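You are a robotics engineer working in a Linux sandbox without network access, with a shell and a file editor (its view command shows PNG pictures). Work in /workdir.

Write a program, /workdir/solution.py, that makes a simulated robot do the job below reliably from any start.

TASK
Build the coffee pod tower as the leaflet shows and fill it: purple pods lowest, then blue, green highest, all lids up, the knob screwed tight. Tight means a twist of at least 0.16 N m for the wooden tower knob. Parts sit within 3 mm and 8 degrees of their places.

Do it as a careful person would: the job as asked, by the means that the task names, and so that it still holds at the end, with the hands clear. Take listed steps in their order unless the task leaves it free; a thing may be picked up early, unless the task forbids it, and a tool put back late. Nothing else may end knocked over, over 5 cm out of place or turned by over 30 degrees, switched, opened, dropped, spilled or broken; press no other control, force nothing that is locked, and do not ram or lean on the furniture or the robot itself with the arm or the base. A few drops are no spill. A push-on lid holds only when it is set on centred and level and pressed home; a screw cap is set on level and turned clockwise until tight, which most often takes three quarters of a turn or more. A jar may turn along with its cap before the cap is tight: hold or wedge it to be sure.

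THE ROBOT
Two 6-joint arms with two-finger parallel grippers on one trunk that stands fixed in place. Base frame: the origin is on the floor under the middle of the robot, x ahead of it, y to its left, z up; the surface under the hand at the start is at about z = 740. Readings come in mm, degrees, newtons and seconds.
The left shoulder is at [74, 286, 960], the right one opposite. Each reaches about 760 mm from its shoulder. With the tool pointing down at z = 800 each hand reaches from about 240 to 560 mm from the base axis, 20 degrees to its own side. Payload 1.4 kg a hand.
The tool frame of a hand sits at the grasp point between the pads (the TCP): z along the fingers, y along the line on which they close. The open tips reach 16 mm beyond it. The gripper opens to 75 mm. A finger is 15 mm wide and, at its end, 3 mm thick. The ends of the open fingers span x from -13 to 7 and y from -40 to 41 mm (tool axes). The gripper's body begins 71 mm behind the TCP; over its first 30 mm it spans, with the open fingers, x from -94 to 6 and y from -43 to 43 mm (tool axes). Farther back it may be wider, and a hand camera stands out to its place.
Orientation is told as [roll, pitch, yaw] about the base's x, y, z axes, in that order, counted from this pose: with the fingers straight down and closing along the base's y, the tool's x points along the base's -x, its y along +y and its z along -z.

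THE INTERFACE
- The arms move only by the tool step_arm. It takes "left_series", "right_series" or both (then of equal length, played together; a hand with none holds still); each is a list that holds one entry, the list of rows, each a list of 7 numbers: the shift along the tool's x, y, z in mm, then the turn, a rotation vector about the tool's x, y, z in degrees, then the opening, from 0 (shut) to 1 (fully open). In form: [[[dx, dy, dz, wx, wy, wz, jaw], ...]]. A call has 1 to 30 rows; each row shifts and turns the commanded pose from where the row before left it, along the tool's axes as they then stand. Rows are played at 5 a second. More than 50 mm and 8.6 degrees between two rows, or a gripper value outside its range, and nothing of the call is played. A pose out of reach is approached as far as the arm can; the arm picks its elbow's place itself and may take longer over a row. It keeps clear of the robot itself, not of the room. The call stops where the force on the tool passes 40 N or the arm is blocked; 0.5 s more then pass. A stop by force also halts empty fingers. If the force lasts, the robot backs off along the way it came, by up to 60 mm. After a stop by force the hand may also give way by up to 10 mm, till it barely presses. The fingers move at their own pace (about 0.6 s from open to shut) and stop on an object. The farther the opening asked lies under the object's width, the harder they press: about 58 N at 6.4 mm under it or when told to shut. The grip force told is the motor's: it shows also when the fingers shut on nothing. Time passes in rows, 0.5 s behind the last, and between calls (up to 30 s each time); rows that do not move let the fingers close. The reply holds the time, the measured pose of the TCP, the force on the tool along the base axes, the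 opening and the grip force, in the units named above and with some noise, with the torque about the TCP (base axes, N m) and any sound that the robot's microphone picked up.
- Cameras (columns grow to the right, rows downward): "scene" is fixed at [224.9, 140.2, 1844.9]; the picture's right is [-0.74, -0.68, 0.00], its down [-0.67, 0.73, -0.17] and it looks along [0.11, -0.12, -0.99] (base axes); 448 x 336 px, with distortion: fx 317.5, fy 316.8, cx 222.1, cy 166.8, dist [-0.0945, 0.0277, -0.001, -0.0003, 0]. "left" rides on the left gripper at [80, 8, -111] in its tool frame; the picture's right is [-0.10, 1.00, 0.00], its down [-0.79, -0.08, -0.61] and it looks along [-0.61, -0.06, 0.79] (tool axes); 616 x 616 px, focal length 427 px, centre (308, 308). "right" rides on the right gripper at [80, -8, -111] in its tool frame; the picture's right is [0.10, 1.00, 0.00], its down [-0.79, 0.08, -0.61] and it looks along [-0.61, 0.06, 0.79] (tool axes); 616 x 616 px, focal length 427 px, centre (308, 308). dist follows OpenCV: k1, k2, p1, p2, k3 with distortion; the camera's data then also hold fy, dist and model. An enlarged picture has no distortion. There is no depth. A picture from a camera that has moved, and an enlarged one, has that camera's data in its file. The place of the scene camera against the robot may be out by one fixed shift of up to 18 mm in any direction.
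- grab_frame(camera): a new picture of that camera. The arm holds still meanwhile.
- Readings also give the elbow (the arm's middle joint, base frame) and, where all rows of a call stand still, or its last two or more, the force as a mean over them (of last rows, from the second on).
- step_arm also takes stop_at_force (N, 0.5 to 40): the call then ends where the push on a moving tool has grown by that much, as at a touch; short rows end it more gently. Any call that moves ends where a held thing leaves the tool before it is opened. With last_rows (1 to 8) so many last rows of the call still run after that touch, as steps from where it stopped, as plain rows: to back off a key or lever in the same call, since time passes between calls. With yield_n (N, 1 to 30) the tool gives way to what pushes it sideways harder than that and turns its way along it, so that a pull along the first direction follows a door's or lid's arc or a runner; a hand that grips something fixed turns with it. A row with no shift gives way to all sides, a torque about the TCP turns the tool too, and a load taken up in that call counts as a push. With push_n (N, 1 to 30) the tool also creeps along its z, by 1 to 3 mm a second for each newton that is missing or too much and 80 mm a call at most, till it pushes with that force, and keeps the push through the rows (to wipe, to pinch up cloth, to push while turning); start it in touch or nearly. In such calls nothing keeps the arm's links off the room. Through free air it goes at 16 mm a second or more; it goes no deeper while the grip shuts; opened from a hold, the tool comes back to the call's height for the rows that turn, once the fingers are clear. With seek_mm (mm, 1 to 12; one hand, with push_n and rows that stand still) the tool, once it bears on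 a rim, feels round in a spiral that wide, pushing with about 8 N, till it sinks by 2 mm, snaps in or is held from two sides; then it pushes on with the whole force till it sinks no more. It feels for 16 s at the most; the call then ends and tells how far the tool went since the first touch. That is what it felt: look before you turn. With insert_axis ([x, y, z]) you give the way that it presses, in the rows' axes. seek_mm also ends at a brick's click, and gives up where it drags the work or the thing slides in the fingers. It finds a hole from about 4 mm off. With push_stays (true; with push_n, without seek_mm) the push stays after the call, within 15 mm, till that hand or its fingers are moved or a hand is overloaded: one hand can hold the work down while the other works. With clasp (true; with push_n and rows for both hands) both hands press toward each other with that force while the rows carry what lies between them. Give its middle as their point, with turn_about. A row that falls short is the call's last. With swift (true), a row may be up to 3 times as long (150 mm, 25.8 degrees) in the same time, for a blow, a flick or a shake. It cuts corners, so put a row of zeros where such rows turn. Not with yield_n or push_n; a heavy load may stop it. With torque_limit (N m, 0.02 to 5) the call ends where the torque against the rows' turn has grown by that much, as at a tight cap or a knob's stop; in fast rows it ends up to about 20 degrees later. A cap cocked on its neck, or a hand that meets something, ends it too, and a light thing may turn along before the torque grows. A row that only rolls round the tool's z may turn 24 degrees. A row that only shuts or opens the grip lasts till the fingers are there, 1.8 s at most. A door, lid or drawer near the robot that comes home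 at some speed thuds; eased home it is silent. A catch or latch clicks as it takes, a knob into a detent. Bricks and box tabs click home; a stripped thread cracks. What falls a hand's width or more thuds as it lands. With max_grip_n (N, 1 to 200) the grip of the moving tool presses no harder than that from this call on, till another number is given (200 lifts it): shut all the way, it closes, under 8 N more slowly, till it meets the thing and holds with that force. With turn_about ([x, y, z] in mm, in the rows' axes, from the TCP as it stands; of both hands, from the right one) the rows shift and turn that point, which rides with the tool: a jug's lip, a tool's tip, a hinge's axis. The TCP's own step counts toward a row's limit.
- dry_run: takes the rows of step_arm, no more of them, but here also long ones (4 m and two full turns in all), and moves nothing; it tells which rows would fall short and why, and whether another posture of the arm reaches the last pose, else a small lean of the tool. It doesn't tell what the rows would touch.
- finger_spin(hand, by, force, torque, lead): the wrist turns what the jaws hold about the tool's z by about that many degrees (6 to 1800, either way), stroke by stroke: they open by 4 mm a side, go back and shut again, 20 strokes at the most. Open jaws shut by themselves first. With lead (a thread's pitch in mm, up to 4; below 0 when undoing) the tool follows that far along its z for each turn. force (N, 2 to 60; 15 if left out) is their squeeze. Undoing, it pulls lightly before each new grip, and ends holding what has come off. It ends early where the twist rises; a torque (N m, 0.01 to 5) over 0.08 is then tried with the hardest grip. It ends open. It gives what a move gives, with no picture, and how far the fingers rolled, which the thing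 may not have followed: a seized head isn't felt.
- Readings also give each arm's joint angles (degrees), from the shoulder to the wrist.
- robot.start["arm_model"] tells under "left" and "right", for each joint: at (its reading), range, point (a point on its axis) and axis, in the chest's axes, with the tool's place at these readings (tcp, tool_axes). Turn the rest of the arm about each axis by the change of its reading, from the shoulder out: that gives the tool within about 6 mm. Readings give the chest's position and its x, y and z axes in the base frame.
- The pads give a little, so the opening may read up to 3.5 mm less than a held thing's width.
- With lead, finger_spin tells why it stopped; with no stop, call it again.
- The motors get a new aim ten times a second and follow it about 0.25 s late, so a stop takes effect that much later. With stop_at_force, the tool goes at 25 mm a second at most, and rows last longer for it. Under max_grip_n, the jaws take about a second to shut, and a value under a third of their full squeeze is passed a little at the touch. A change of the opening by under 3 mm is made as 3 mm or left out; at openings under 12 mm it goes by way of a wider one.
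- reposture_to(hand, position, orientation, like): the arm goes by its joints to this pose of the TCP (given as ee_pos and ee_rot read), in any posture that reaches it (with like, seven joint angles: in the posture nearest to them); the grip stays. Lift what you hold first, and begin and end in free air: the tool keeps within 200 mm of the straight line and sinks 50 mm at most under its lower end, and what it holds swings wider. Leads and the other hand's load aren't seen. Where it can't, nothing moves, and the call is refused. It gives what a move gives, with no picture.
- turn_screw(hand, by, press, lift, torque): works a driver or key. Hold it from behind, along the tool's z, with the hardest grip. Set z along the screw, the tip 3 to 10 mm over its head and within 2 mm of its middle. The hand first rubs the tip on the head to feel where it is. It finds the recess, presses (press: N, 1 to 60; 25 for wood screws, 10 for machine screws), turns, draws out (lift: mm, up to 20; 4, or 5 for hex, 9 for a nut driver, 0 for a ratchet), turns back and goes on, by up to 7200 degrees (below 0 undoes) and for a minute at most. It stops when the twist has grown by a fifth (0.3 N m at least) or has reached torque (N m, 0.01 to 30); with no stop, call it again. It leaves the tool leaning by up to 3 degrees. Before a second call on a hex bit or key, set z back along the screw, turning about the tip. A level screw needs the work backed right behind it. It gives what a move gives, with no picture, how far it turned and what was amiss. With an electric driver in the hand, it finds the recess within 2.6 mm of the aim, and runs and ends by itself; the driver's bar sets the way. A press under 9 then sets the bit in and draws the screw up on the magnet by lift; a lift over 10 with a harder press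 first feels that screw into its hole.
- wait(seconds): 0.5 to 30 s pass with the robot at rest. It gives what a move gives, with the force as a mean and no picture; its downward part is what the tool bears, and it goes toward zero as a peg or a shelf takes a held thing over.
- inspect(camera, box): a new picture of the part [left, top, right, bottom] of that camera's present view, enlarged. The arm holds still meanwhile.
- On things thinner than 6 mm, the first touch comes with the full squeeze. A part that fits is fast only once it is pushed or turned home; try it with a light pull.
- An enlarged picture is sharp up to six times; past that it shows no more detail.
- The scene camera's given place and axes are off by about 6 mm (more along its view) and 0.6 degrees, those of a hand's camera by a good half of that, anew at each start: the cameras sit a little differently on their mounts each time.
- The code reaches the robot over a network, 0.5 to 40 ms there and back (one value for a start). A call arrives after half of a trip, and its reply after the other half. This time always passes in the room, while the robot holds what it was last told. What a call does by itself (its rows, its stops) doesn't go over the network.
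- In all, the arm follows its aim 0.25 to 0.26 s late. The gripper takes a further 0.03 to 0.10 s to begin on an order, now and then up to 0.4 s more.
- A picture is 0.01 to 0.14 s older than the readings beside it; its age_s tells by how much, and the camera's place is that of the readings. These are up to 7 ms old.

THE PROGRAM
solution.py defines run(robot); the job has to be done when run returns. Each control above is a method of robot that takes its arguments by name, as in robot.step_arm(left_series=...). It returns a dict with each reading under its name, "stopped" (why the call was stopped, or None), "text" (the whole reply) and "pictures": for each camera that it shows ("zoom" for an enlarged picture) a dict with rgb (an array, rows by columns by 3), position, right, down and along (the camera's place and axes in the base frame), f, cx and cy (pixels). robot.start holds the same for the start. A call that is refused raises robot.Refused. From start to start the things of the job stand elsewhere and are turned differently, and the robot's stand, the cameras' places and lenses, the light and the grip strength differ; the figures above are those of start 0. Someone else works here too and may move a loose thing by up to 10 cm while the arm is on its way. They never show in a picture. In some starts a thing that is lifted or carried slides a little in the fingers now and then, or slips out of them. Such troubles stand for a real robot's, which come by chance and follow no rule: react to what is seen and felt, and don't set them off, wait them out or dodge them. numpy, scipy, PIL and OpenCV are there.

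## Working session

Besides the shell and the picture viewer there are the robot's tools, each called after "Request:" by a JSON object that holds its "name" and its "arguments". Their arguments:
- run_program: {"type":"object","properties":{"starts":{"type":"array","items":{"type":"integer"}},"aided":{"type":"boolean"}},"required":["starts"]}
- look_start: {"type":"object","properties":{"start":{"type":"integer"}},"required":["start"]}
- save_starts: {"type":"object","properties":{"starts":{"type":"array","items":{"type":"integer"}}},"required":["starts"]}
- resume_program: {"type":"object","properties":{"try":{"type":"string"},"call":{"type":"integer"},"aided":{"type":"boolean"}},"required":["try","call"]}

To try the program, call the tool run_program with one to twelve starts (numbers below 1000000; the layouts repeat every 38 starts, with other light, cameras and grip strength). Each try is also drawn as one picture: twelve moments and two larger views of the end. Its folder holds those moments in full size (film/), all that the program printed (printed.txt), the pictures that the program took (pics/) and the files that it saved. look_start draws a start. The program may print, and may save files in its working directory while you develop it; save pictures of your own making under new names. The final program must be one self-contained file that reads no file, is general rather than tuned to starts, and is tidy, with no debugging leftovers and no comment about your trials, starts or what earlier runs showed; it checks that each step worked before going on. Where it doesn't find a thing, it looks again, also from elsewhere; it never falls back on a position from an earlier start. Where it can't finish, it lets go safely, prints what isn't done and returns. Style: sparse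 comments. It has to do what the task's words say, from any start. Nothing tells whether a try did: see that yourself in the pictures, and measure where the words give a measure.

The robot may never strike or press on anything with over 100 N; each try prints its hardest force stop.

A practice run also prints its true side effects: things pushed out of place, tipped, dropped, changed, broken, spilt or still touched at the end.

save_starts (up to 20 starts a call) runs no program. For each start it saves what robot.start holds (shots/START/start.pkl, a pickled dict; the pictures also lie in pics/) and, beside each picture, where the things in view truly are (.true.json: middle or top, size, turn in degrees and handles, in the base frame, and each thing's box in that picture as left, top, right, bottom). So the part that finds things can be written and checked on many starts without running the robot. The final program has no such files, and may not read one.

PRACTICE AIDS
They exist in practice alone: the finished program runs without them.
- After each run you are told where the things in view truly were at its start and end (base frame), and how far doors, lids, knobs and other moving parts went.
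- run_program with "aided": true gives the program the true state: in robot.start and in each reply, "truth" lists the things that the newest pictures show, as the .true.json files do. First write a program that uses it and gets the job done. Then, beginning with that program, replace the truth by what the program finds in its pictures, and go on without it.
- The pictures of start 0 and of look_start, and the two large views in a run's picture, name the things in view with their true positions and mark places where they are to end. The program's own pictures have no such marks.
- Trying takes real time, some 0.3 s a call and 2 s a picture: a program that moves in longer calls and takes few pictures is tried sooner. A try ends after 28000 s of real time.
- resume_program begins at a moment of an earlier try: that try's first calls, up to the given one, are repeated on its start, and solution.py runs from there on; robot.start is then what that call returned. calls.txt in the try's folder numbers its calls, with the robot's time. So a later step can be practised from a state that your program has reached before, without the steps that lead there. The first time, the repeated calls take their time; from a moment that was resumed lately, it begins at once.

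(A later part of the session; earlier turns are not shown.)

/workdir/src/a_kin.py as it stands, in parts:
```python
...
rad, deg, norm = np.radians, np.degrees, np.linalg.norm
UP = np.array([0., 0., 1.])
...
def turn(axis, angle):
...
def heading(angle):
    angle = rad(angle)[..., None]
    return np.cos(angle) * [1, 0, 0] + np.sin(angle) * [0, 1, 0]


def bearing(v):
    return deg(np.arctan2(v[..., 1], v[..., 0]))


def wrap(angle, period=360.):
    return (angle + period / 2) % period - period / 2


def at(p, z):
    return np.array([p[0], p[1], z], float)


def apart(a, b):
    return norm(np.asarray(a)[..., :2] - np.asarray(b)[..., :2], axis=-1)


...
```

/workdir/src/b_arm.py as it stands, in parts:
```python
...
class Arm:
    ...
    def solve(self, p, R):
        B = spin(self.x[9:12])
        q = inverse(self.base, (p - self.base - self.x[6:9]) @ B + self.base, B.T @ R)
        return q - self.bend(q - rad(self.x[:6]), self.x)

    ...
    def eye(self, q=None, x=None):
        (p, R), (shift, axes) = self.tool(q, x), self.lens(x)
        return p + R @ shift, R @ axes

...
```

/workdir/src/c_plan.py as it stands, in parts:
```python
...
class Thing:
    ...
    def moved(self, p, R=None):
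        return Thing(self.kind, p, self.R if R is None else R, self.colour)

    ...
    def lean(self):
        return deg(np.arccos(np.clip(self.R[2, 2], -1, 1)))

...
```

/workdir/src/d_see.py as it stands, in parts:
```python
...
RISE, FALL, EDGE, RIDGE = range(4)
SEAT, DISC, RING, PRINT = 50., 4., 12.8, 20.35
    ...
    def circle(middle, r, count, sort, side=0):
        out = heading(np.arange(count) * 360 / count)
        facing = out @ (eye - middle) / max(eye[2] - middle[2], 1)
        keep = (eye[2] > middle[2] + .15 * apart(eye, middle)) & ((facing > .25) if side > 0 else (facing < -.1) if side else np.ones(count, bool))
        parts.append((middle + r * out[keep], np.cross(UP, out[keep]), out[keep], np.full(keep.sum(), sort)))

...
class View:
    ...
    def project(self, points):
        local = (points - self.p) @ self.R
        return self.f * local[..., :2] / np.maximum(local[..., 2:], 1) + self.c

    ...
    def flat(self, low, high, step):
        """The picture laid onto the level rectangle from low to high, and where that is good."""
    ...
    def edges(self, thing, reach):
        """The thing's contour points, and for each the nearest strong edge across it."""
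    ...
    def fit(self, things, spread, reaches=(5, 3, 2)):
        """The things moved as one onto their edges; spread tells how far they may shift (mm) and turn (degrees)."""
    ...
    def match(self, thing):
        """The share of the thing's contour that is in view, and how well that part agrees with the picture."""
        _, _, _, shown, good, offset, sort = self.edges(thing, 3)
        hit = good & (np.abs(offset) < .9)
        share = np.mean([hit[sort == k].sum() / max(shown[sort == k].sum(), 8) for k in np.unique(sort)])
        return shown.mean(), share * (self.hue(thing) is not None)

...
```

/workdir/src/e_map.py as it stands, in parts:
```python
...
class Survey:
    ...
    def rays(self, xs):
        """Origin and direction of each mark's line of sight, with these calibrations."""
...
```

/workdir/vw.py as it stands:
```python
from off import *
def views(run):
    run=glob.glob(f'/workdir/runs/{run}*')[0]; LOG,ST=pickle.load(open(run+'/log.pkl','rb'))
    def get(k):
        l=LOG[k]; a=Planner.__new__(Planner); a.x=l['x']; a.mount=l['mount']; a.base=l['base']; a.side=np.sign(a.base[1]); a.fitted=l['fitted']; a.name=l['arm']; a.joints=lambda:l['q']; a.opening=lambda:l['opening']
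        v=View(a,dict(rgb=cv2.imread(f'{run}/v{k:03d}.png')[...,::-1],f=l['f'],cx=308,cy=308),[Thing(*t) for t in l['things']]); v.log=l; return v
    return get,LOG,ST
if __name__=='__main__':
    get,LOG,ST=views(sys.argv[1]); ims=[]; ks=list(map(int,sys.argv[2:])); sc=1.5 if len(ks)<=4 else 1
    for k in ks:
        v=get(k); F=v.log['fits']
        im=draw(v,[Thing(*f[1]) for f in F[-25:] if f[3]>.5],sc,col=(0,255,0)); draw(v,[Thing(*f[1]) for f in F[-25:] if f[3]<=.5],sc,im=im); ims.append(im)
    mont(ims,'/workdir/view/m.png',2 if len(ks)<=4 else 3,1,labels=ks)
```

View /workdir/view/m.png

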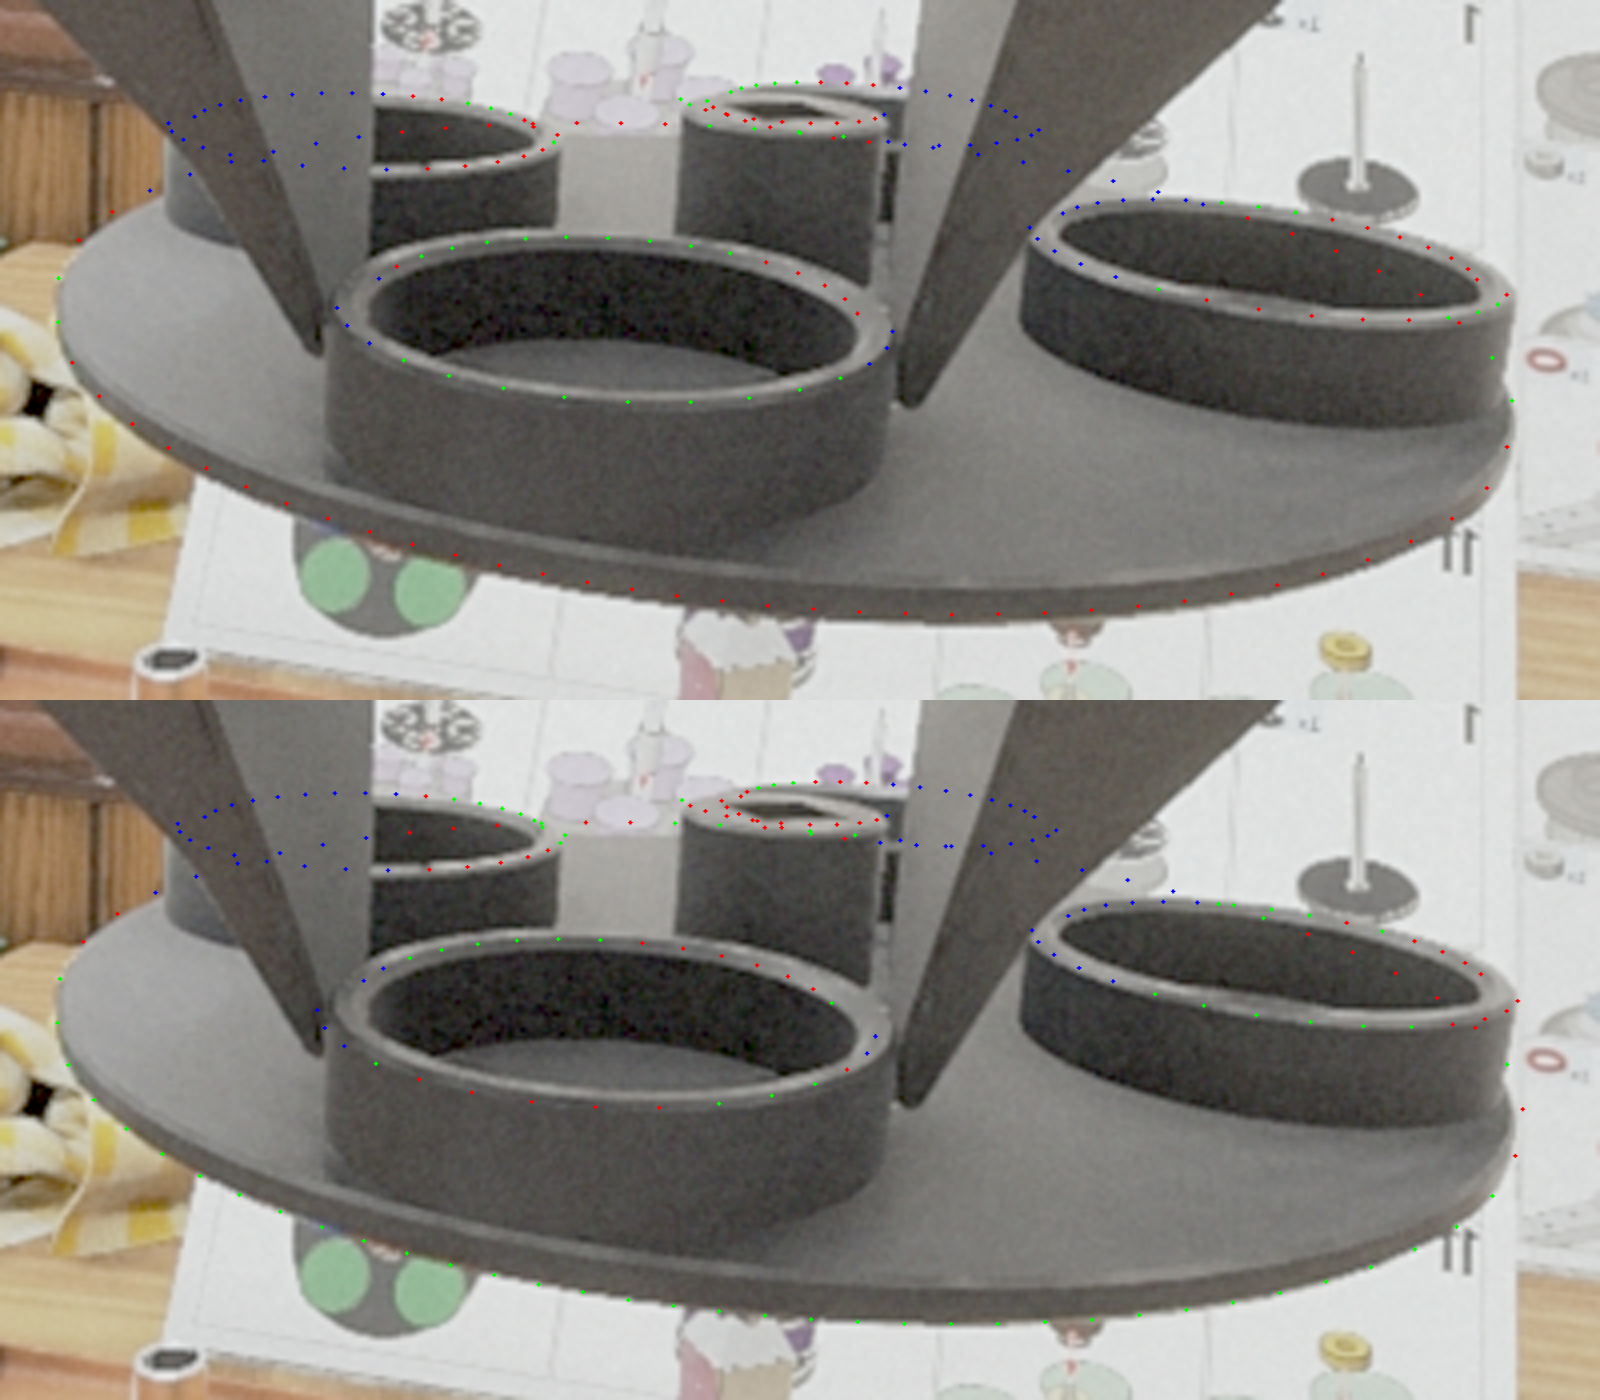

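```bash
cd /workdir && cat > t10.py <<'EOF'
from vw import *
import vw, off
G=dict(R=74,cb=.6,ct=.6,DISC=4,SEAT=50,ro=22.5,ri=20,RING=12.8,rc=.5,hub=11.2,HUB=21.7,hc=.5)
old=contour
def tier_parts(eye):
    g=G; parts=[]
    def arc(middle,r,count,sort,lo,hi,name):
        out=heading(np.arange(count)*360/count); to=at(eye-middle,0); facing=out@to/max(norm(to),1)
        steep=np.clip(norm(to)/max(eye[2]-middle[2],1),0,1)
        keep=(facing*steep>=lo)&(facing*steep<=hi)
        parts.append((middle+r*out[keep],np.cross(UP,out[keep]),out[keep],np.full(keep.sum(),sort),[name]*keep.sum()))
    def sides(middle,r,zs,name):
        d=apart(eye,middle)
        if d>max(1.5*r,.6*eye[2]):
            for s in (-1,1):
                out=heading(bearing(eye-middle)+s*deg(np.arccos(r/d)))
                parts.append((middle+r*out+zs[:,None]*UP,np.tile(UP,(len(zs),1)),np.tile(out,(len(zs),1)),np.full(len(zs),RISE),[name]*len(zs)))
    return parts,arc,sides
def contour2(thing,eye,names=False):
    if thing.kind!='tier': return old(thing,eye)
    g=G; e=(eye-thing.p)@thing.R; parts,arc,sides=tier_parts(e)
    skin=[(g['R']-g['cb'],0),(g['R'],g['cb']),(g['R'],g['DISC']-g['ct']),(g['R']-g['ct'],g['DISC'])]
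    def outline(profile,count,sort,name):
        skin=np.concatenate([r*heading(np.arange(0,360,2.))+h*UP for r,h in profile]); middle=skin.mean(0)
        axes=np.linalg.svd((middle-e)[None])[2]; rays=(skin-e)@axes.T; flat=np.float32(rays[:,1:]/np.abs(rays[:,:1]))
        hull=cv2.convexHull(flat,returnPoints=False)[:,0]; hull=np.append(hull,hull[0])
        run=np.append(0,np.cumsum(norm(np.diff(flat[hull],axis=0),axis=1))); t=np.arange(count)*run[-1]/count
        points,ahead,behind=(np.stack([np.interp((t+d)%run[-1],run,c) for c in skin[hull].T],1) for d in np.array([0,.2,-.2])*t[1])
        along=(ahead-behind)/norm(ahead-behind,axis=1,keepdims=True)
        parts.append((points,along,(points-middle)/norm(points-middle,axis=1,keepdims=True),np.full(count,sort),[name+('N' if p@at(e,0)>0 else 'F') for p in points]))
    outline(skin,90,RISE,'disc')
    S=g['SEAT']*heading(np.arange(45,360,90))
    for s in S:
        arc(s+(g['RING']-g['rc'])*UP,g['ri'],36,RISE,-2,-.15,'inner')
        arc(s+(g['RING']-g['rc'])*UP,g['ro'],36,FALL,.25,2,'outer')
        arc(s+g['DISC']*UP,g['ro'],36,RISE,.3,2,'base')
        sides(s,g['ro'],np.linspace(5.5,10.5,5),'side')
    arc((g['HUB']-g['hc'])*UP,g['hub'],24,FALL,.25,2,'hubtop')
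    sides(np.zeros(3),g['hub'],np.linspace(6,19,8),'hubside')
    P,A,O,T,N=[np.concatenate(p) for p in zip(*parts)]
    keep=np.ones(len(P),bool)
    for c,r,h in [(s,g['ro'],g['RING']) for s in S]+[(np.zeros(3),g['hub'],g['HUB'])]:
        t=np.clip((h+.6-P[:,2])/(e[2]-P[:,2]),0,1); d=(e-P)[:,:2]
        u=np.clip(((c[:2]-P[:,:2])*d).sum(1)/(d*d).sum(1),0,t)
        keep&=(norm(P[:,:2]+u[:,None]*d-c[:2],axis=1)>r+1.2)|(apart(P,c)<r+.1)|(t<=0)
    return [x[keep] for x in (P,A,O,T,N)][:5 if names else 4]
off.contour=contour2; vw.contour=contour2
def load_views():
    out=[]
    for run,ks in (('023',(0,3,4,5,6,7,8,12,13,14,15)),('022',(0,1,2,3,5,7,9))):
        get,LOG,ST=views(run)
        for k in ks:
            v=get(k); F=[f for f in v.log['fits'] if f[0][0]=='tier' and f[2]>.6]
            for f in F[:2]:
                t=Thing(*f[0])
                if norm(t.p-v.p)<330: out.append((run,k,v,t))
    return out
if __name__=='__main__':
    W=load_views(); res={}; ims=[]
    for run,k,v,t in W:
        f,=v.fit([t],(4,4,4,2,2,4),(12,9,6,4,3,2,2))
        pts,found,nrm,shown,good,o,sort=v.edges(f,3); N=contour2(f,v.p,True)[4]
        el=deg(np.arctan2(v.p[2]-f.p[2],apart(v.p,f.p)))
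        tr=min((x for x in v.log['truth'] if 'tier' in x['name']),key=lambda x:norm(np.array(x['centre'])-f.p))
        print(run,k,'el %.0f'%el,'d %.0f'%norm(f.p-v.p),'moved',f.p-t.p,'true-fit',np.array(tr['centre'])-[0,0,11]-f.p,'yaw %.1f'%wrap(tr['yaw']-bearing(f.R[:,0]),90),'lean %.1f'%f.lean(),'match',np.round(v.match(f),2),
              ' '.join(f"{n}:{np.median(o[(N==n)&good]):+.1f}({(np.abs(o[(N==n)&good])<.9).sum()}/{((N==n)&shown).sum()})" for n in np.unique(N) if ((N==n)&good).sum()>2))
        if (run,k) in (('023',7),('023',13),('023',12)):
            raw=cv2.imread(glob.glob(f'/workdir/runs/{run}*')[0]+f'/v{k:03d}.png'); uv=v.project(f.skin()); x0,y0=np.int32(np.maximum(uv.min(0)-15,0)); y1=int(uv[:,1].max()+15)
            im=cv2.resize(np.uint8(255*(np.pad(raw,((0,0),(0,300),(0,0)))[y0:y1,x0:x0+400]/255)**.5),None,fx=3.5,fy=3.5,interpolation=cv2.INTER_CUBIC)
            for p,s,g,oo in zip(v.project(pts),shown,good,o): cv2.circle(im,tuple(np.int32(((p-[x0,y0]+.5)*3.5-.5)*16)),24,(0,255,0) if g and abs(oo)<.9 else (0,0,255) if s else (255,0,0),-1,cv2.LINE_AA,4)
            ims.append(im[::-1])
    cv2.imwrite('view/m.png',np.vstack(ims))
EOF
OMP_NUM_THREADS=1 python t10.py
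```

```text
023 0 el 34 d 329 moved [-0.35  0.04  0.38] true-fit [ 8.62 -7.03  0.31] yaw -0.3 lean 0.1 match [0.73 0.85] base:+0.4(29/42) discF:-0.2(15/15) discN:+0.0(32/32) hubside:-0.7(12/16) hubtop:-0.3(8/10) inner:+0.2(39/46) outer:-0.3(40/43) side:+0.4(15/30)
023 0 el 62 d 208 moved [-1.28  0.44  0.44] true-fit [10.28 -6.01 -0.77] yaw -0.1 lean 0.3 match [0.84 0.86] base:+0.9(20/40) discF:-0.2(23/23) discN:-0.0(23/23) hubtop:-0.2(9/9) inner:+0.3(52/53) outer:-0.1(44/45) side:+1.8(0/20)
023 3 el 62 d 210 moved [-2.02 -0.14  0.03] true-fit [10.28 -6.84  0.66] yaw -0.0 lean 0.3 match [0.85 0.8 ] base:+0.9(16/41) discF:-0.1(24/24) discN:-0.1(24/24) hubtop:-0.3(9/9) inner:+0.3(54/54) outer:-0.0(38/45) side:+2.0(0/20)
023 4 el 30 d 207 moved [-1.75 -2.01  0.95] true-fit [12.11 -4.84 -0.17] yaw 0.0 lean 0.2 match [0.99 0.75] base:+1.4(5/48) discF:-1.1(1/16) discN:+0.1(38/49) hubside:-0.7(13/16) hubtop:+0.4(11/11) inner:+0.0(56/60) outer:-0.4(49/55) side:+0.5(23/39)
023 4 el 19 d 323 moved [-3.39 -0.01  0.84] true-fit [12.07 -5.52  0.43] yaw -0.1 lean 0.1 match [0.69 0.75] base:+0.8(15/33) discF:-0.9(3/8) discN:+0.1(29/29) hubside:-0.4(8/16) hubtop:-0.3(9/10) inner:+0.2(30/44) outer:-0.5(25/33) side:+0.1(22/23)
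023 5 el 17 d 189 moved [-0.62  0.33 -0.07] true-fit [10.36 -5.61 -4.23] yaw -2.9 lean 0.3 match [0.62 0.53] base:+0.1(14/29) discN:-0.0(41/45) hubside:-0.8(6/7) hubtop:+0.5(6/9) inner:+0.4(18/32) outer:-0.1(9/29) side:-0.4(4/10)
023 6 el 17 d 189 moved [-0.78  0.5  -0.59] true-fit [10.71 -3.49 -2.14] yaw -1.8 lean 0.3 match [0.61 0.48] base:+1.0(5/27) discN:-0.0(38/45) hubside:-0.5(7/7) hubtop:-0.0(7/9) inner:+0.1(31/33) outer:-1.6(1/27) side:-0.1(10/10)
023 7 el 17 d 189 moved [-0.7   0.34 -0.14] true-fit [ 8.92 -5.05 -2.93] yaw -2.8 lean 0.4 match [0.63 0.5 ] base:+0.1(13/29) discN:-0.0(37/45) hubside:-0.8(6/7) hubtop:+0.8(5/9) inner:+0.2(22/32) outer:-0.8(8/30) side:-0.6(5/10)
023 8 el 16 d 189 moved [ 1.09 -0.3   3.23] true-fit [ 9.19 -7.98  0.22] yaw -0.1 lean 3.9 match [0.62 0.59] base:+1.9(4/32) discF:-0.4(3/3) discN:+0.0(39/46) hubside:-0.3(8/8) hubtop:-0.8(5/9) inner:+0.1(30/38) outer:-0.8(13/27) side:-0.1(10/10)
023 12 el 60 d 209 moved [ 4.79 -1.92 -0.15] true-fit [ 6.21 -5.08  0.15] yaw -0.3 lean 0.2 match [0.81 0.83] base:+0.9(20/39) discF:-0.2(21/21) discN:-0.1(28/28) hubtop:-0.4(7/9) inner:+0.3(51/52) outer:-0.0(39/43) side:+1.7(0/15)
023 13 el 30 d 207 moved [-4.57  1.14  0.24] true-fit [10.84 -6.28  0.09] yaw -0.1 lean 0.4 match [0.98 0.71] base:+1.3(4/48) discF:-0.8(13/16) discN:-0.0(36/48) hubside:-0.9(8/16) hubtop:-0.0(9/10) inner:+0.1(54/60) outer:-0.5(41/53) side:+0.5(25/38)
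023 15 el 61 d 210 moved [ 1.44 -1.17 -0.4 ] true-fit [ 6.26 -4.89  0.07] yaw -0.4 lean 0.2 match [0.87 0.77] base:+0.9(22/44) discF:-0.2(27/27) discN:-0.0(26/26) hubtop:-0.3(7/9) inner:+0.3(47/48) outer:-0.1(40/50) side:+1.6(0/20)
022 0 el 62 d 208 moved [-1.69  0.42  0.21] true-fit [ 9.95 -7.41  0.48] yaw -0.2 lean 0.3 match [0.83 0.86] base:+0.8(22/40) discF:-0.1(23/23) discN:-0.1(22/22) hubtop:-0.3(9/9) inner:+0.3(53/53) outer:+0.1(43/45) side:+1.8(1/20)
022 1 el 30 d 208 moved [-2.09  0.71  0.75] true-fit [12.12 -8.14 -0.15] yaw -0.0 lean 0.4 match [1.   0.73] base:+1.4(3/48) discF:-1.1(1/14) discN:+0.1(33/46) hubside:-0.6(13/16) hubtop:+0.2(9/10) inner:+0.0(63/65) outer:-0.5(45/54) side:+0.5(26/40)
022 2 el 17 d 191 moved [-0.32 -0.22 -0.28] true-fit [ 8.34 -5.88 -3.  ] yaw -0.2 lean 0.5 match [0.65 0.5 ] base:+1.2(3/29) discF:+0.2(1/4) discN:+0.0(39/46) hubside:-0.9(7/15) hubtop:-0.0(9/10) inner:+0.1(28/31) outer:-1.4(3/25) side:+0.1(11/11)
022 3 el 17 d 191 moved [-0.77  0.82  0.26] true-fit [ 8.92 -7.78 -1.79] yaw -0.2 lean 0.4 match [0.65 0.47] base:+1.1(4/30) discN:+0.0(38/46) hubside:-1.3(3/15) hubtop:-0.2(10/10) inner:+0.1(29/30) outer:-1.4(1/24) side:-0.1(11/11)
022 5 el 16 d 191 moved [-0.56  1.19  0.45] true-fit [ 7.96 -6.59 -3.47] yaw 1.3 lean 0.3 match [0.63 0.52] base:+0.2(13/29) discF:-1.3(1/3) discN:-0.0(36/46) hubside:-0.2(4/15) hubtop:+0.2(9/10) inner:+0.5(18/30) outer:-0.9(6/25) side:-0.3(11/11)
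022 7 el 17 d 191 moved [-1.29 -0.07  0.33] true-fit [ 9.72 -4.53 -3.23] yaw 0.1 lean 0.7 match [0.65 0.51] base:+1.2(3/30) discF:-1.5(1/4) discN:-0.0(41/46) hubside:-1.3(3/15) hubtop:-0.3(10/10) inner:+0.1(25/30) outer:-1.3(4/24) side:+0.1(10/11)
022 9 el 17 d 191 moved [-0.06  1.33  0.22] true-fit [ 6.63 -7.9  -0.61] yaw 0.0 lean 1.3 match [0.65 0.43] base:+1.0(4/30) discN:-0.1(35/46) hubside:-0.5(4/15) hubtop:+0.4(8/10) inner:+0.1(29/29) outer:-1.5(1/24) side:+0.1(10/12)
```

View /workdir/view/m.png

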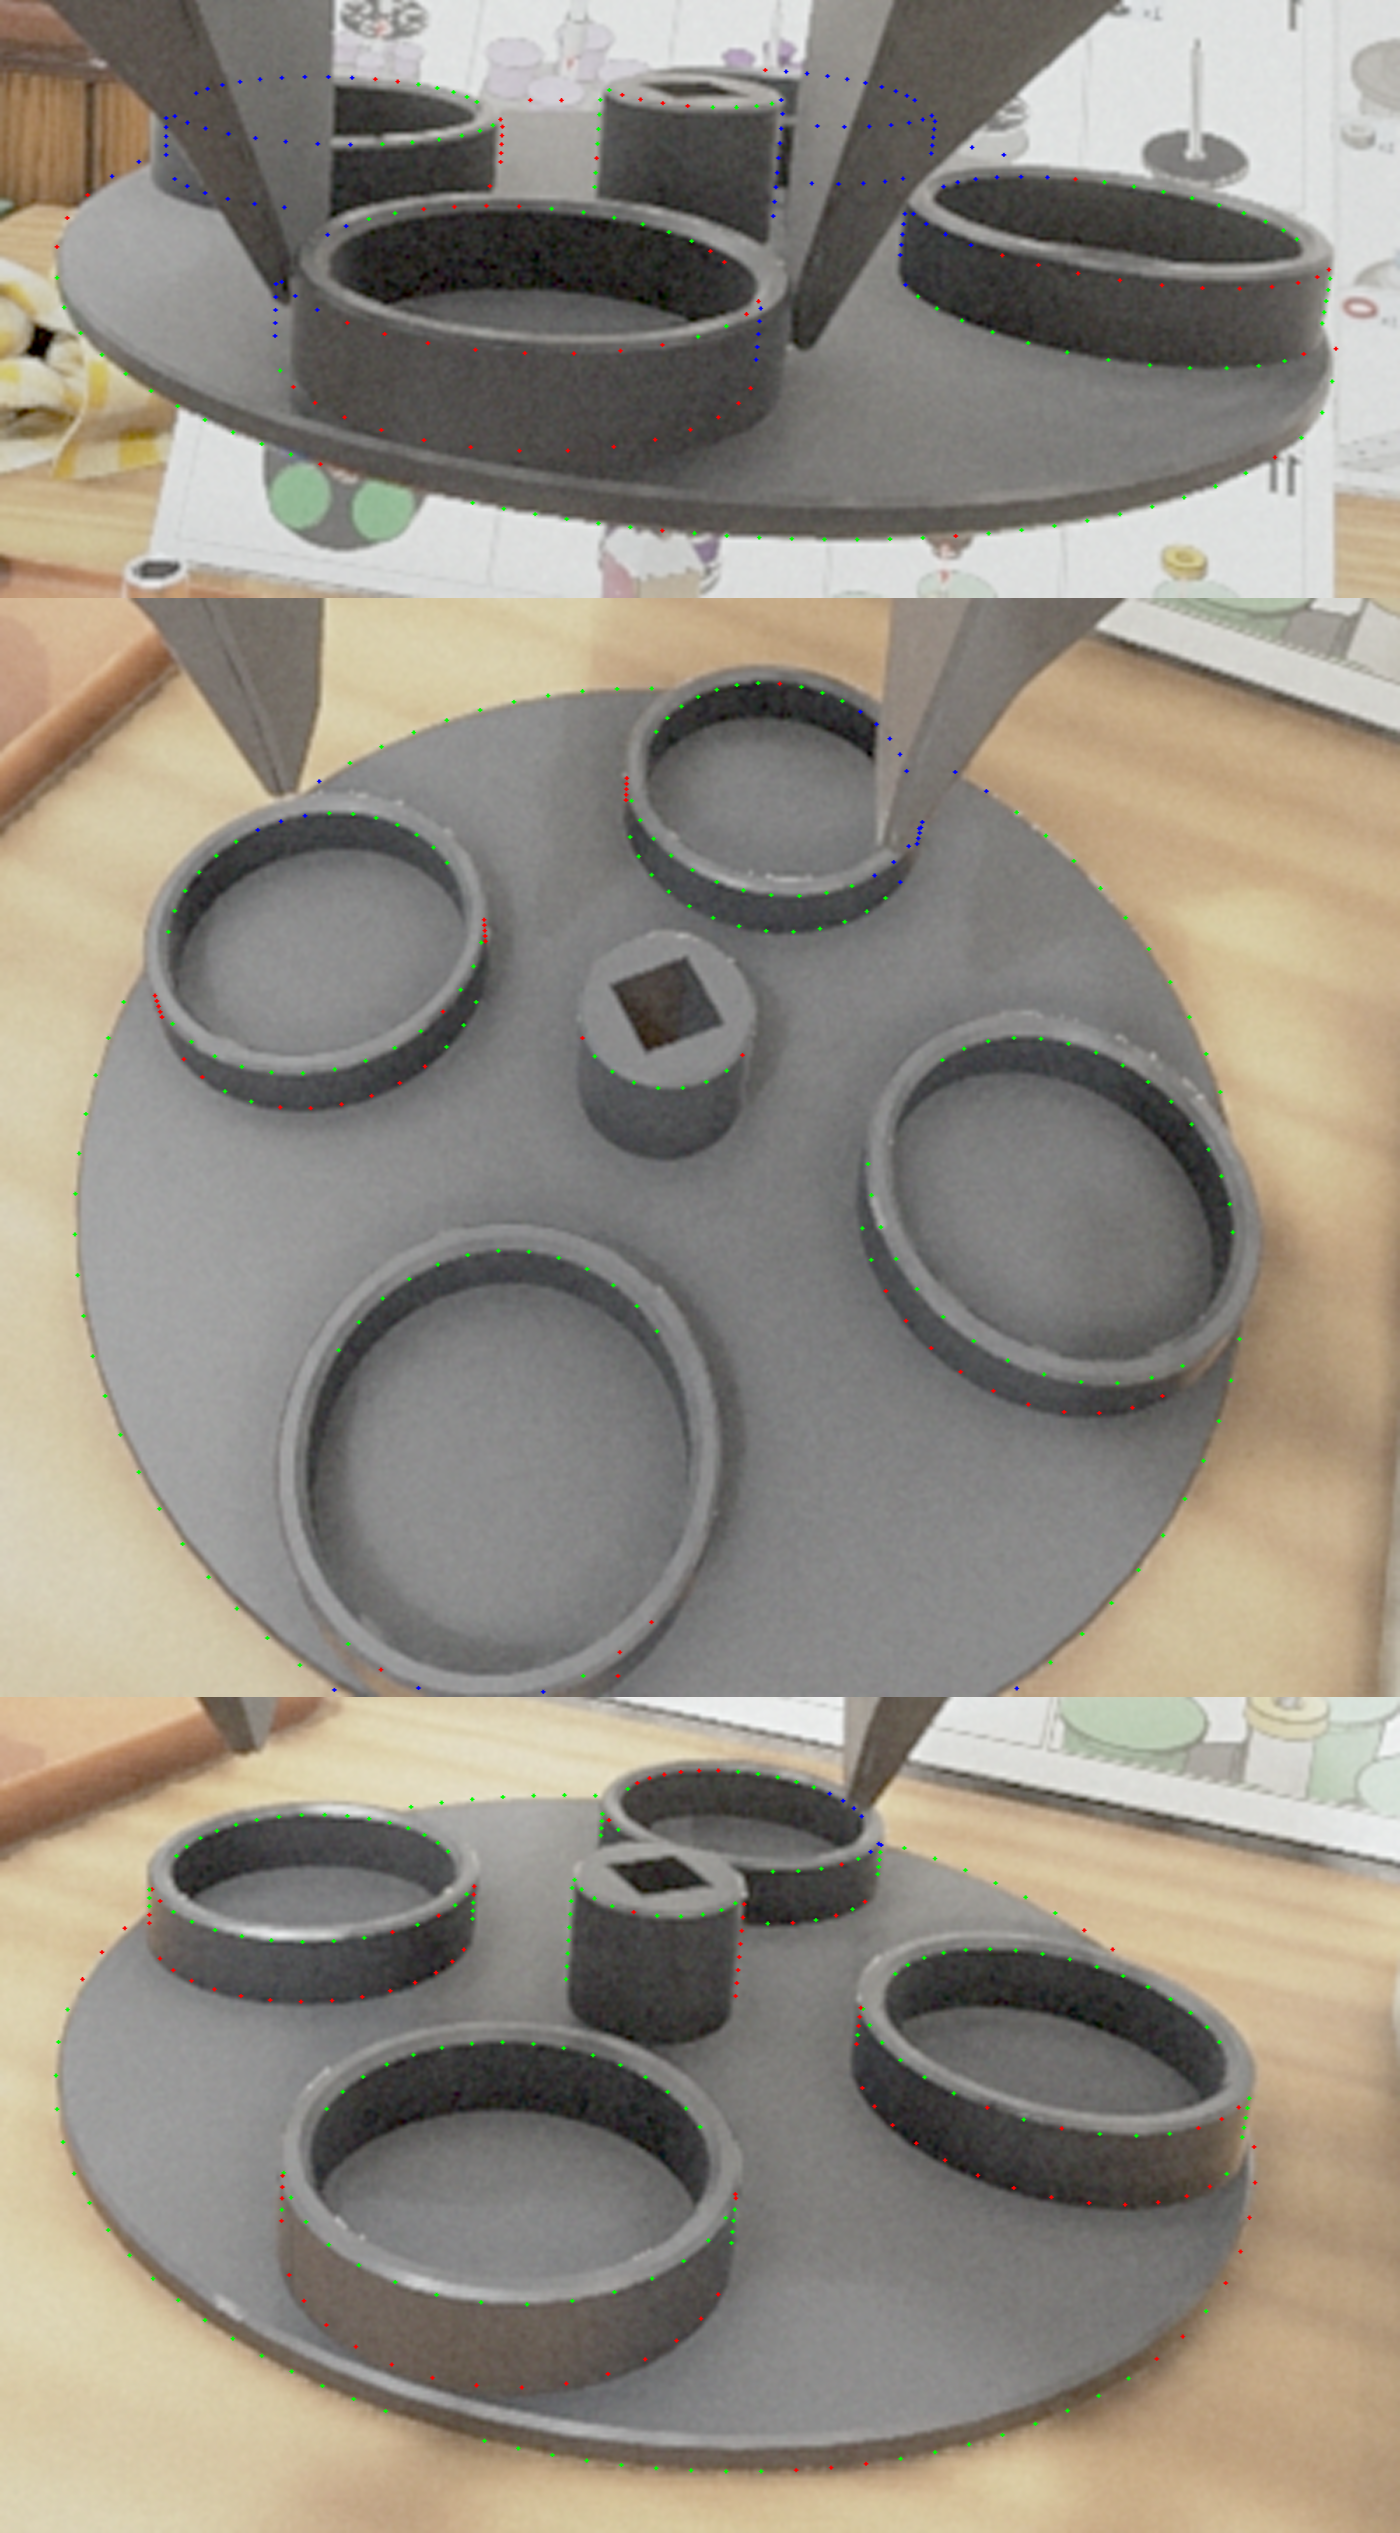

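```bash
cd /workdir && cat > t11.py <<'EOF'
import t10
from t10 import *
from collections import defaultdict
D=defaultdict(lambda:np.zeros(2)); D['seat']
base2=contour2
def contour3(thing,eye,names=False):
    if thing.kind!='tier': return old(thing,eye)
    P,A,O,T,N=base2(thing,eye,True); P=P.copy()
    for n in np.unique(N):
        m=N==n; key='disc' if n.startswith('disc') else n
        P[m]+=D[key][0]*O[m]*[1,1,0]+D[key][1]*UP
    return [P,A,O,T,N][:5 if names else 4]
off.contour=contour3
W=load_views(); F=[]
for run,k,v,t in W:
    best=None
    for yaw in (0,-2,2):
        f,=v.fit([t.moved(t.p,turn(2,rad(yaw))@t.R)],(4,4,4,2,2,4),(9,6,4,3,2,2)); s=v.match(f)[1]
        if best is None or s>best[0]: best=s,f
    F.append(best[1])
keys=['base','hubside','hubtop','inner','outer','side']
for it in range(5):
    H=np.zeros((13,13)); b=np.zeros(13)
    for i,(run,k,v,t) in enumerate(W):
        f=F[i]=v.fit([F[i]],(4,4,4,2,2,4),(4,3,2))[0]
        pts,found,nrm,shown,good,o,sort=v.edges(f,3); P,A,O,T,N=contour3(f,v.p,True)
        d=lambda vec:((v.project(pts+.01*vec)-v.project(pts))*nrm).sum(1)/.01
        Jp=np.array([d(e) for e in np.eye(3)]+[d(np.cross(e,pts-f.p)) for e in np.eye(3)]).T
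        S=G['SEAT']*heading(np.arange(45,360,90)); near=S[apart(P[:,None],S).argmin(1)]/G['SEAT']
        Jg=np.array([d(vec@f.R.T)*(N==n) for n in keys for vec in (O*[1,1,0],UP)]+[d(near@f.R.T)*np.isin(N,['base','inner','outer','side'])]).T
        w=good/(1+(o/1.)**2); J=np.c_[Jp,Jg]; HH=J.T@(J*w[:,None]); bb=J.T@(w*o)
        K=HH[6:,:6]@np.linalg.inv(HH[:6,:6]); H+=HH[6:,6:]-K@HH[:6,6:]; b+=bb[6:]-K@bb[:6]
    x=np.linalg.solve(H+3*np.eye(13),b)
    for j,n in enumerate(keys): D[n]+=x[2*j:2*j+2]
    G['SEAT']+=x[12]; print({n:D[n].round(2).tolist() for n in keys},G['SEAT'])
for (run,k,v,t),f in zip(W,F):
        pts,found,nrm,shown,good,o,sort=v.edges(f,3); N=contour3(f,v.p,True)[4]
        el=deg(np.arctan2(v.p[2]-f.p[2],apart(v.p,f.p)))
        tr=min((x for x in v.log['truth'] if 'tier' in x['name']),key=lambda x:norm(np.array(x['centre'])-f.p))
        print(run,k,'el %.0f'%el,'moved',f.p-t.p,'true-fit',np.array(tr['centre'])-[0,0,11]-f.p,'yaw %.1f'%wrap(tr['yaw']-bearing(f.R[:,0]),90),'lean %.1f'%f.lean(),'match',np.round(v.match(f),2),
              ' '.join(f"{n}:{np.median(o[(N==n)&good]):+.1f}({(np.abs(o[(N==n)&good])<.9).sum()}/{((N==n)&shown).sum()})" for n in np.unique(N) if ((N==n)&good).sum()>2))
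EOF
OMP_NUM_THREADS=1 python t11.py
```

```text
{'base': [0.35, -0.05], 'hubside': [-0.28, -0.0], 'hubtop': [-0.21, 0.11], 'inner': [0.04, 0.34], 'outer': [0.13, 0.55], 'side': [0.28, -0.0]} 50.06656473201641
{'base': [0.37, -0.14], 'hubside': [-0.39, -0.0], 'hubtop': [-0.2, 0.24], 'inner': [0.04, 0.43], 'outer': [0.28, 0.87], 'side': [0.36, -0.0]} 50.128211890914
{'base': [0.36, -0.2], 'hubside': [-0.41, -0.0], 'hubtop': [-0.17, 0.3], 'inner': [0.03, 0.45], 'outer': [0.36, 1.01], 'side': [0.39, -0.0]} 50.14720463263394
{'base': [0.36, -0.23], 'hubside': [-0.41, -0.0], 'hubtop': [-0.15, 0.32], 'inner': [0.03, 0.45], 'outer': [0.39, 1.06], 'side': [0.41, -0.0]} 50.151130201200466
{'base': [0.35, -0.23], 'hubside': [-0.41, 0.0], 'hubtop': [-0.14, 0.33], 'inner': [0.02, 0.45], 'outer': [0.4, 1.09], 'side': [0.41, 0.0]} 50.15280043465353
023 0 el 34 moved [ 0.01  0.03 -0.06] true-fit [ 8.26 -7.01  0.75] yaw -0.1 lean 0.1 match [0.73 0.9 ] base:-0.2(38/42) discF:-0.0(15/15) discN:-0.1(32/32) hubside:-0.1(14/16) hubtop:+0.0(11/11) inner:+0.0(39/46) outer:+0.3(42/43) side:-0.1(11/30)
023 0 el 62 moved [-1.28  0.47  0.15] true-fit [10.28 -6.05 -0.48] yaw -0.0 lean 0.2 match [0.84 0.86] base:-0.1(40/40) discF:+0.0(23/23) discN:+0.1(22/22) hubtop:+0.0(9/9) inner:-0.0(53/53) outer:+0.0(36/45) side:+0.9(2/20)
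023 3 el 62 moved [-2.03 -0.14 -0.24] true-fit [10.3  -6.84  0.92] yaw -0.0 lean 0.2 match [0.84 0.92] base:-0.1(40/40) discF:+0.0(24/24) discN:+0.1(22/22) hubtop:-0.0(9/9) inner:+0.0(52/52) outer:+0.2(42/45) side:+0.9(4/20)
023 4 el 30 moved [-1.14 -1.74  0.17] true-fit [11.5  -5.1   0.61] yaw 0.1 lean 0.1 match [0.99 0.87] base:-0.2(38/48) discF:-0.3(10/16) discN:-0.1(46/49) hubside:+0.3(14/16) hubtop:+0.2(11/11) inner:+0.1(56/60) outer:+0.3(48/55) side:-0.1(31/39)
023 4 el 19 moved [-3.21  0.87  0.2 ] true-fit [11.9  -6.4   1.07] yaw -0.1 lean 0.2 match [0.68 0.87] base:-0.1(27/33) discF:-0.2(8/8) discN:-0.1(28/28) hubside:+0.0(12/16) hubtop:-0.2(9/10) inner:+0.1(32/44) outer:+0.5(28/32) side:-0.1(23/23)
023 5 el 18 moved [-0.26  0.23 -1.07] true-fit [10.01 -5.51 -3.23] yaw -0.2 lean 0.9 match [0.61 0.72] base:+0.0(17/28) discF:-0.2(3/3) discN:-0.1(42/45) hubside:+0.1(7/7) hubtop:-0.2(9/10) inner:-0.1(31/33) outer:-0.6(12/26) side:+0.1(8/10)
023 6 el 17 moved [-0.31  0.21 -1.08] true-fit [10.24 -3.19 -1.65] yaw -0.8 lean 0.5 match [0.61 0.72] base:+0.0(18/28) discF:-0.1(3/3) discN:-0.0(41/45) hubside:+0.0(7/7) hubtop:-0.2(8/10) inner:-0.1(30/33) outer:-0.6(13/26) side:+0.1(10/10)
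023 7 el 17 moved [-0.26  0.23 -1.13] true-fit [ 8.48 -4.94 -1.93] yaw -0.1 lean 0.7 match [0.61 0.67] base:+0.1(16/28) discF:-0.1(2/3) discN:-0.1(38/45) hubside:+0.1(7/7) hubtop:-0.0(8/10) inner:-0.1(30/33) outer:-0.7(11/26) side:+0.1(10/10)
023 8 el 16 moved [ 1.63 -0.95  2.78] true-fit [ 8.66 -7.33  0.67] yaw -0.3 lean 3.9 match [0.62 0.74] base:+0.3(18/32) discF:+0.1(3/3) discN:-0.0(36/45) hubside:-0.2(8/8) hubtop:-0.5(8/10) inner:+0.0(28/39) outer:-0.1(19/27) side:-0.1(10/10)
023 12 el 60 moved [ 4.85 -1.93 -0.46] true-fit [ 6.15 -5.07  0.46] yaw -0.3 lean 0.1 match [0.81 0.93] base:-0.2(39/39) discF:-0.0(21/21) discN:+0.1(28/28) hubtop:-0.0(8/9) inner:+0.0(51/51) outer:+0.3(39/42) side:+0.6(4/15)
023 13 el 30 moved [-3.84  0.77 -0.53] true-fit [10.11 -5.9   0.87] yaw -0.1 lean 0.2 match [0.98 0.85] base:-0.2(45/48) discF:-0.1(16/16) discN:+0.1(37/46) hubside:+0.2(14/16) hubtop:+0.1(9/11) inner:+0.1(56/60) outer:+0.3(42/52) side:-0.2(34/39)
023 15 el 61 moved [ 1.5  -1.21 -0.71] true-fit [ 6.21 -4.85  0.38] yaw -0.3 lean 0.1 match [0.86 0.9 ] base:-0.1(42/42) discF:-0.0(24/24) discN:+0.1(25/25) hubtop:-0.0(8/9) inner:+0.0(48/48) outer:+0.1(43/49) side:+0.6(6/20)
022 0 el 62 moved [-1.69  0.43 -0.03] true-fit [ 9.96 -7.42  0.72] yaw -0.1 lean 0.1 match [0.83 0.88] base:-0.1(40/40) discF:+0.1(23/23) discN:+0.1(21/21) hubtop:-0.0(9/9) inner:+0.0(52/52) outer:+0.2(38/45) side:+0.8(3/20)
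022 1 el 30 moved [-1.69  0.42  0.06] true-fit [11.72 -7.85  0.54] yaw -0.0 lean 0.3 match [1.   0.88] base:-0.2(38/48) discF:-0.4(14/14) discN:+0.0(36/46) hubside:+0.3(14/16) hubtop:+0.2(9/10) inner:+0.1(63/65) outer:+0.2(48/54) side:-0.1(33/40)
022 2 el 17 moved [-0.01 -0.83 -0.83] true-fit [ 8.03 -5.27 -2.45] yaw -0.9 lean 0.5 match [0.65 0.69] base:+0.1(18/28) discN:-0.0(35/45) hubside:-0.0(8/15) hubtop:-0.1(9/10) inner:+0.0(27/30) outer:-0.2(14/26) side:-0.1(10/12)
022 3 el 17 moved [-0.42  0.33 -0.24] true-fit [ 8.56 -7.28 -1.29] yaw -1.0 lean 0.4 match [0.66 0.66] base:-0.1(18/28) discN:+0.0(35/46) hubside:+0.1(8/15) hubtop:-0.1(9/10) inner:+0.0(30/30) outer:-0.7(11/26) side:-0.1(15/17)
022 5 el 16 moved [-0.37  0.18 -0.23] true-fit [ 7.77 -5.58 -2.8 ] yaw -0.9 lean 0.2 match [0.65 0.69] base:-0.0(18/28) discF:-0.3(1/3) discN:+0.1(36/46) hubside:+0.0(7/15) hubtop:-0.0(10/10) inner:-0.0(28/30) outer:-1.0(12/25) side:-0.1(10/12)
022 7 el 17 moved [-0.67 -0.19 -0.28] true-fit [ 9.1  -4.41 -2.63] yaw -0.8 lean 0.9 match [0.65 0.74] base:+0.0(21/28) discF:-0.3(3/3) discN:-0.1(41/46) hubside:-0.5(9/15) hubtop:-0.4(8/10) inner:+0.1(24/29) outer:-0.1(15/25) side:-0.0(12/12)
022 9 el 17 moved [-0.21  0.62 -0.26] true-fit [ 6.77 -7.19 -0.13] yaw -0.6 lean 1.3 match [0.66 0.67] base:-0.2(17/29) discN:-0.0(33/47) hubside:-0.3(8/15) hubtop:+0.4(8/10) inner:-0.0(29/29) outer:-0.5(13/25) side:-0.1(13/13)
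```

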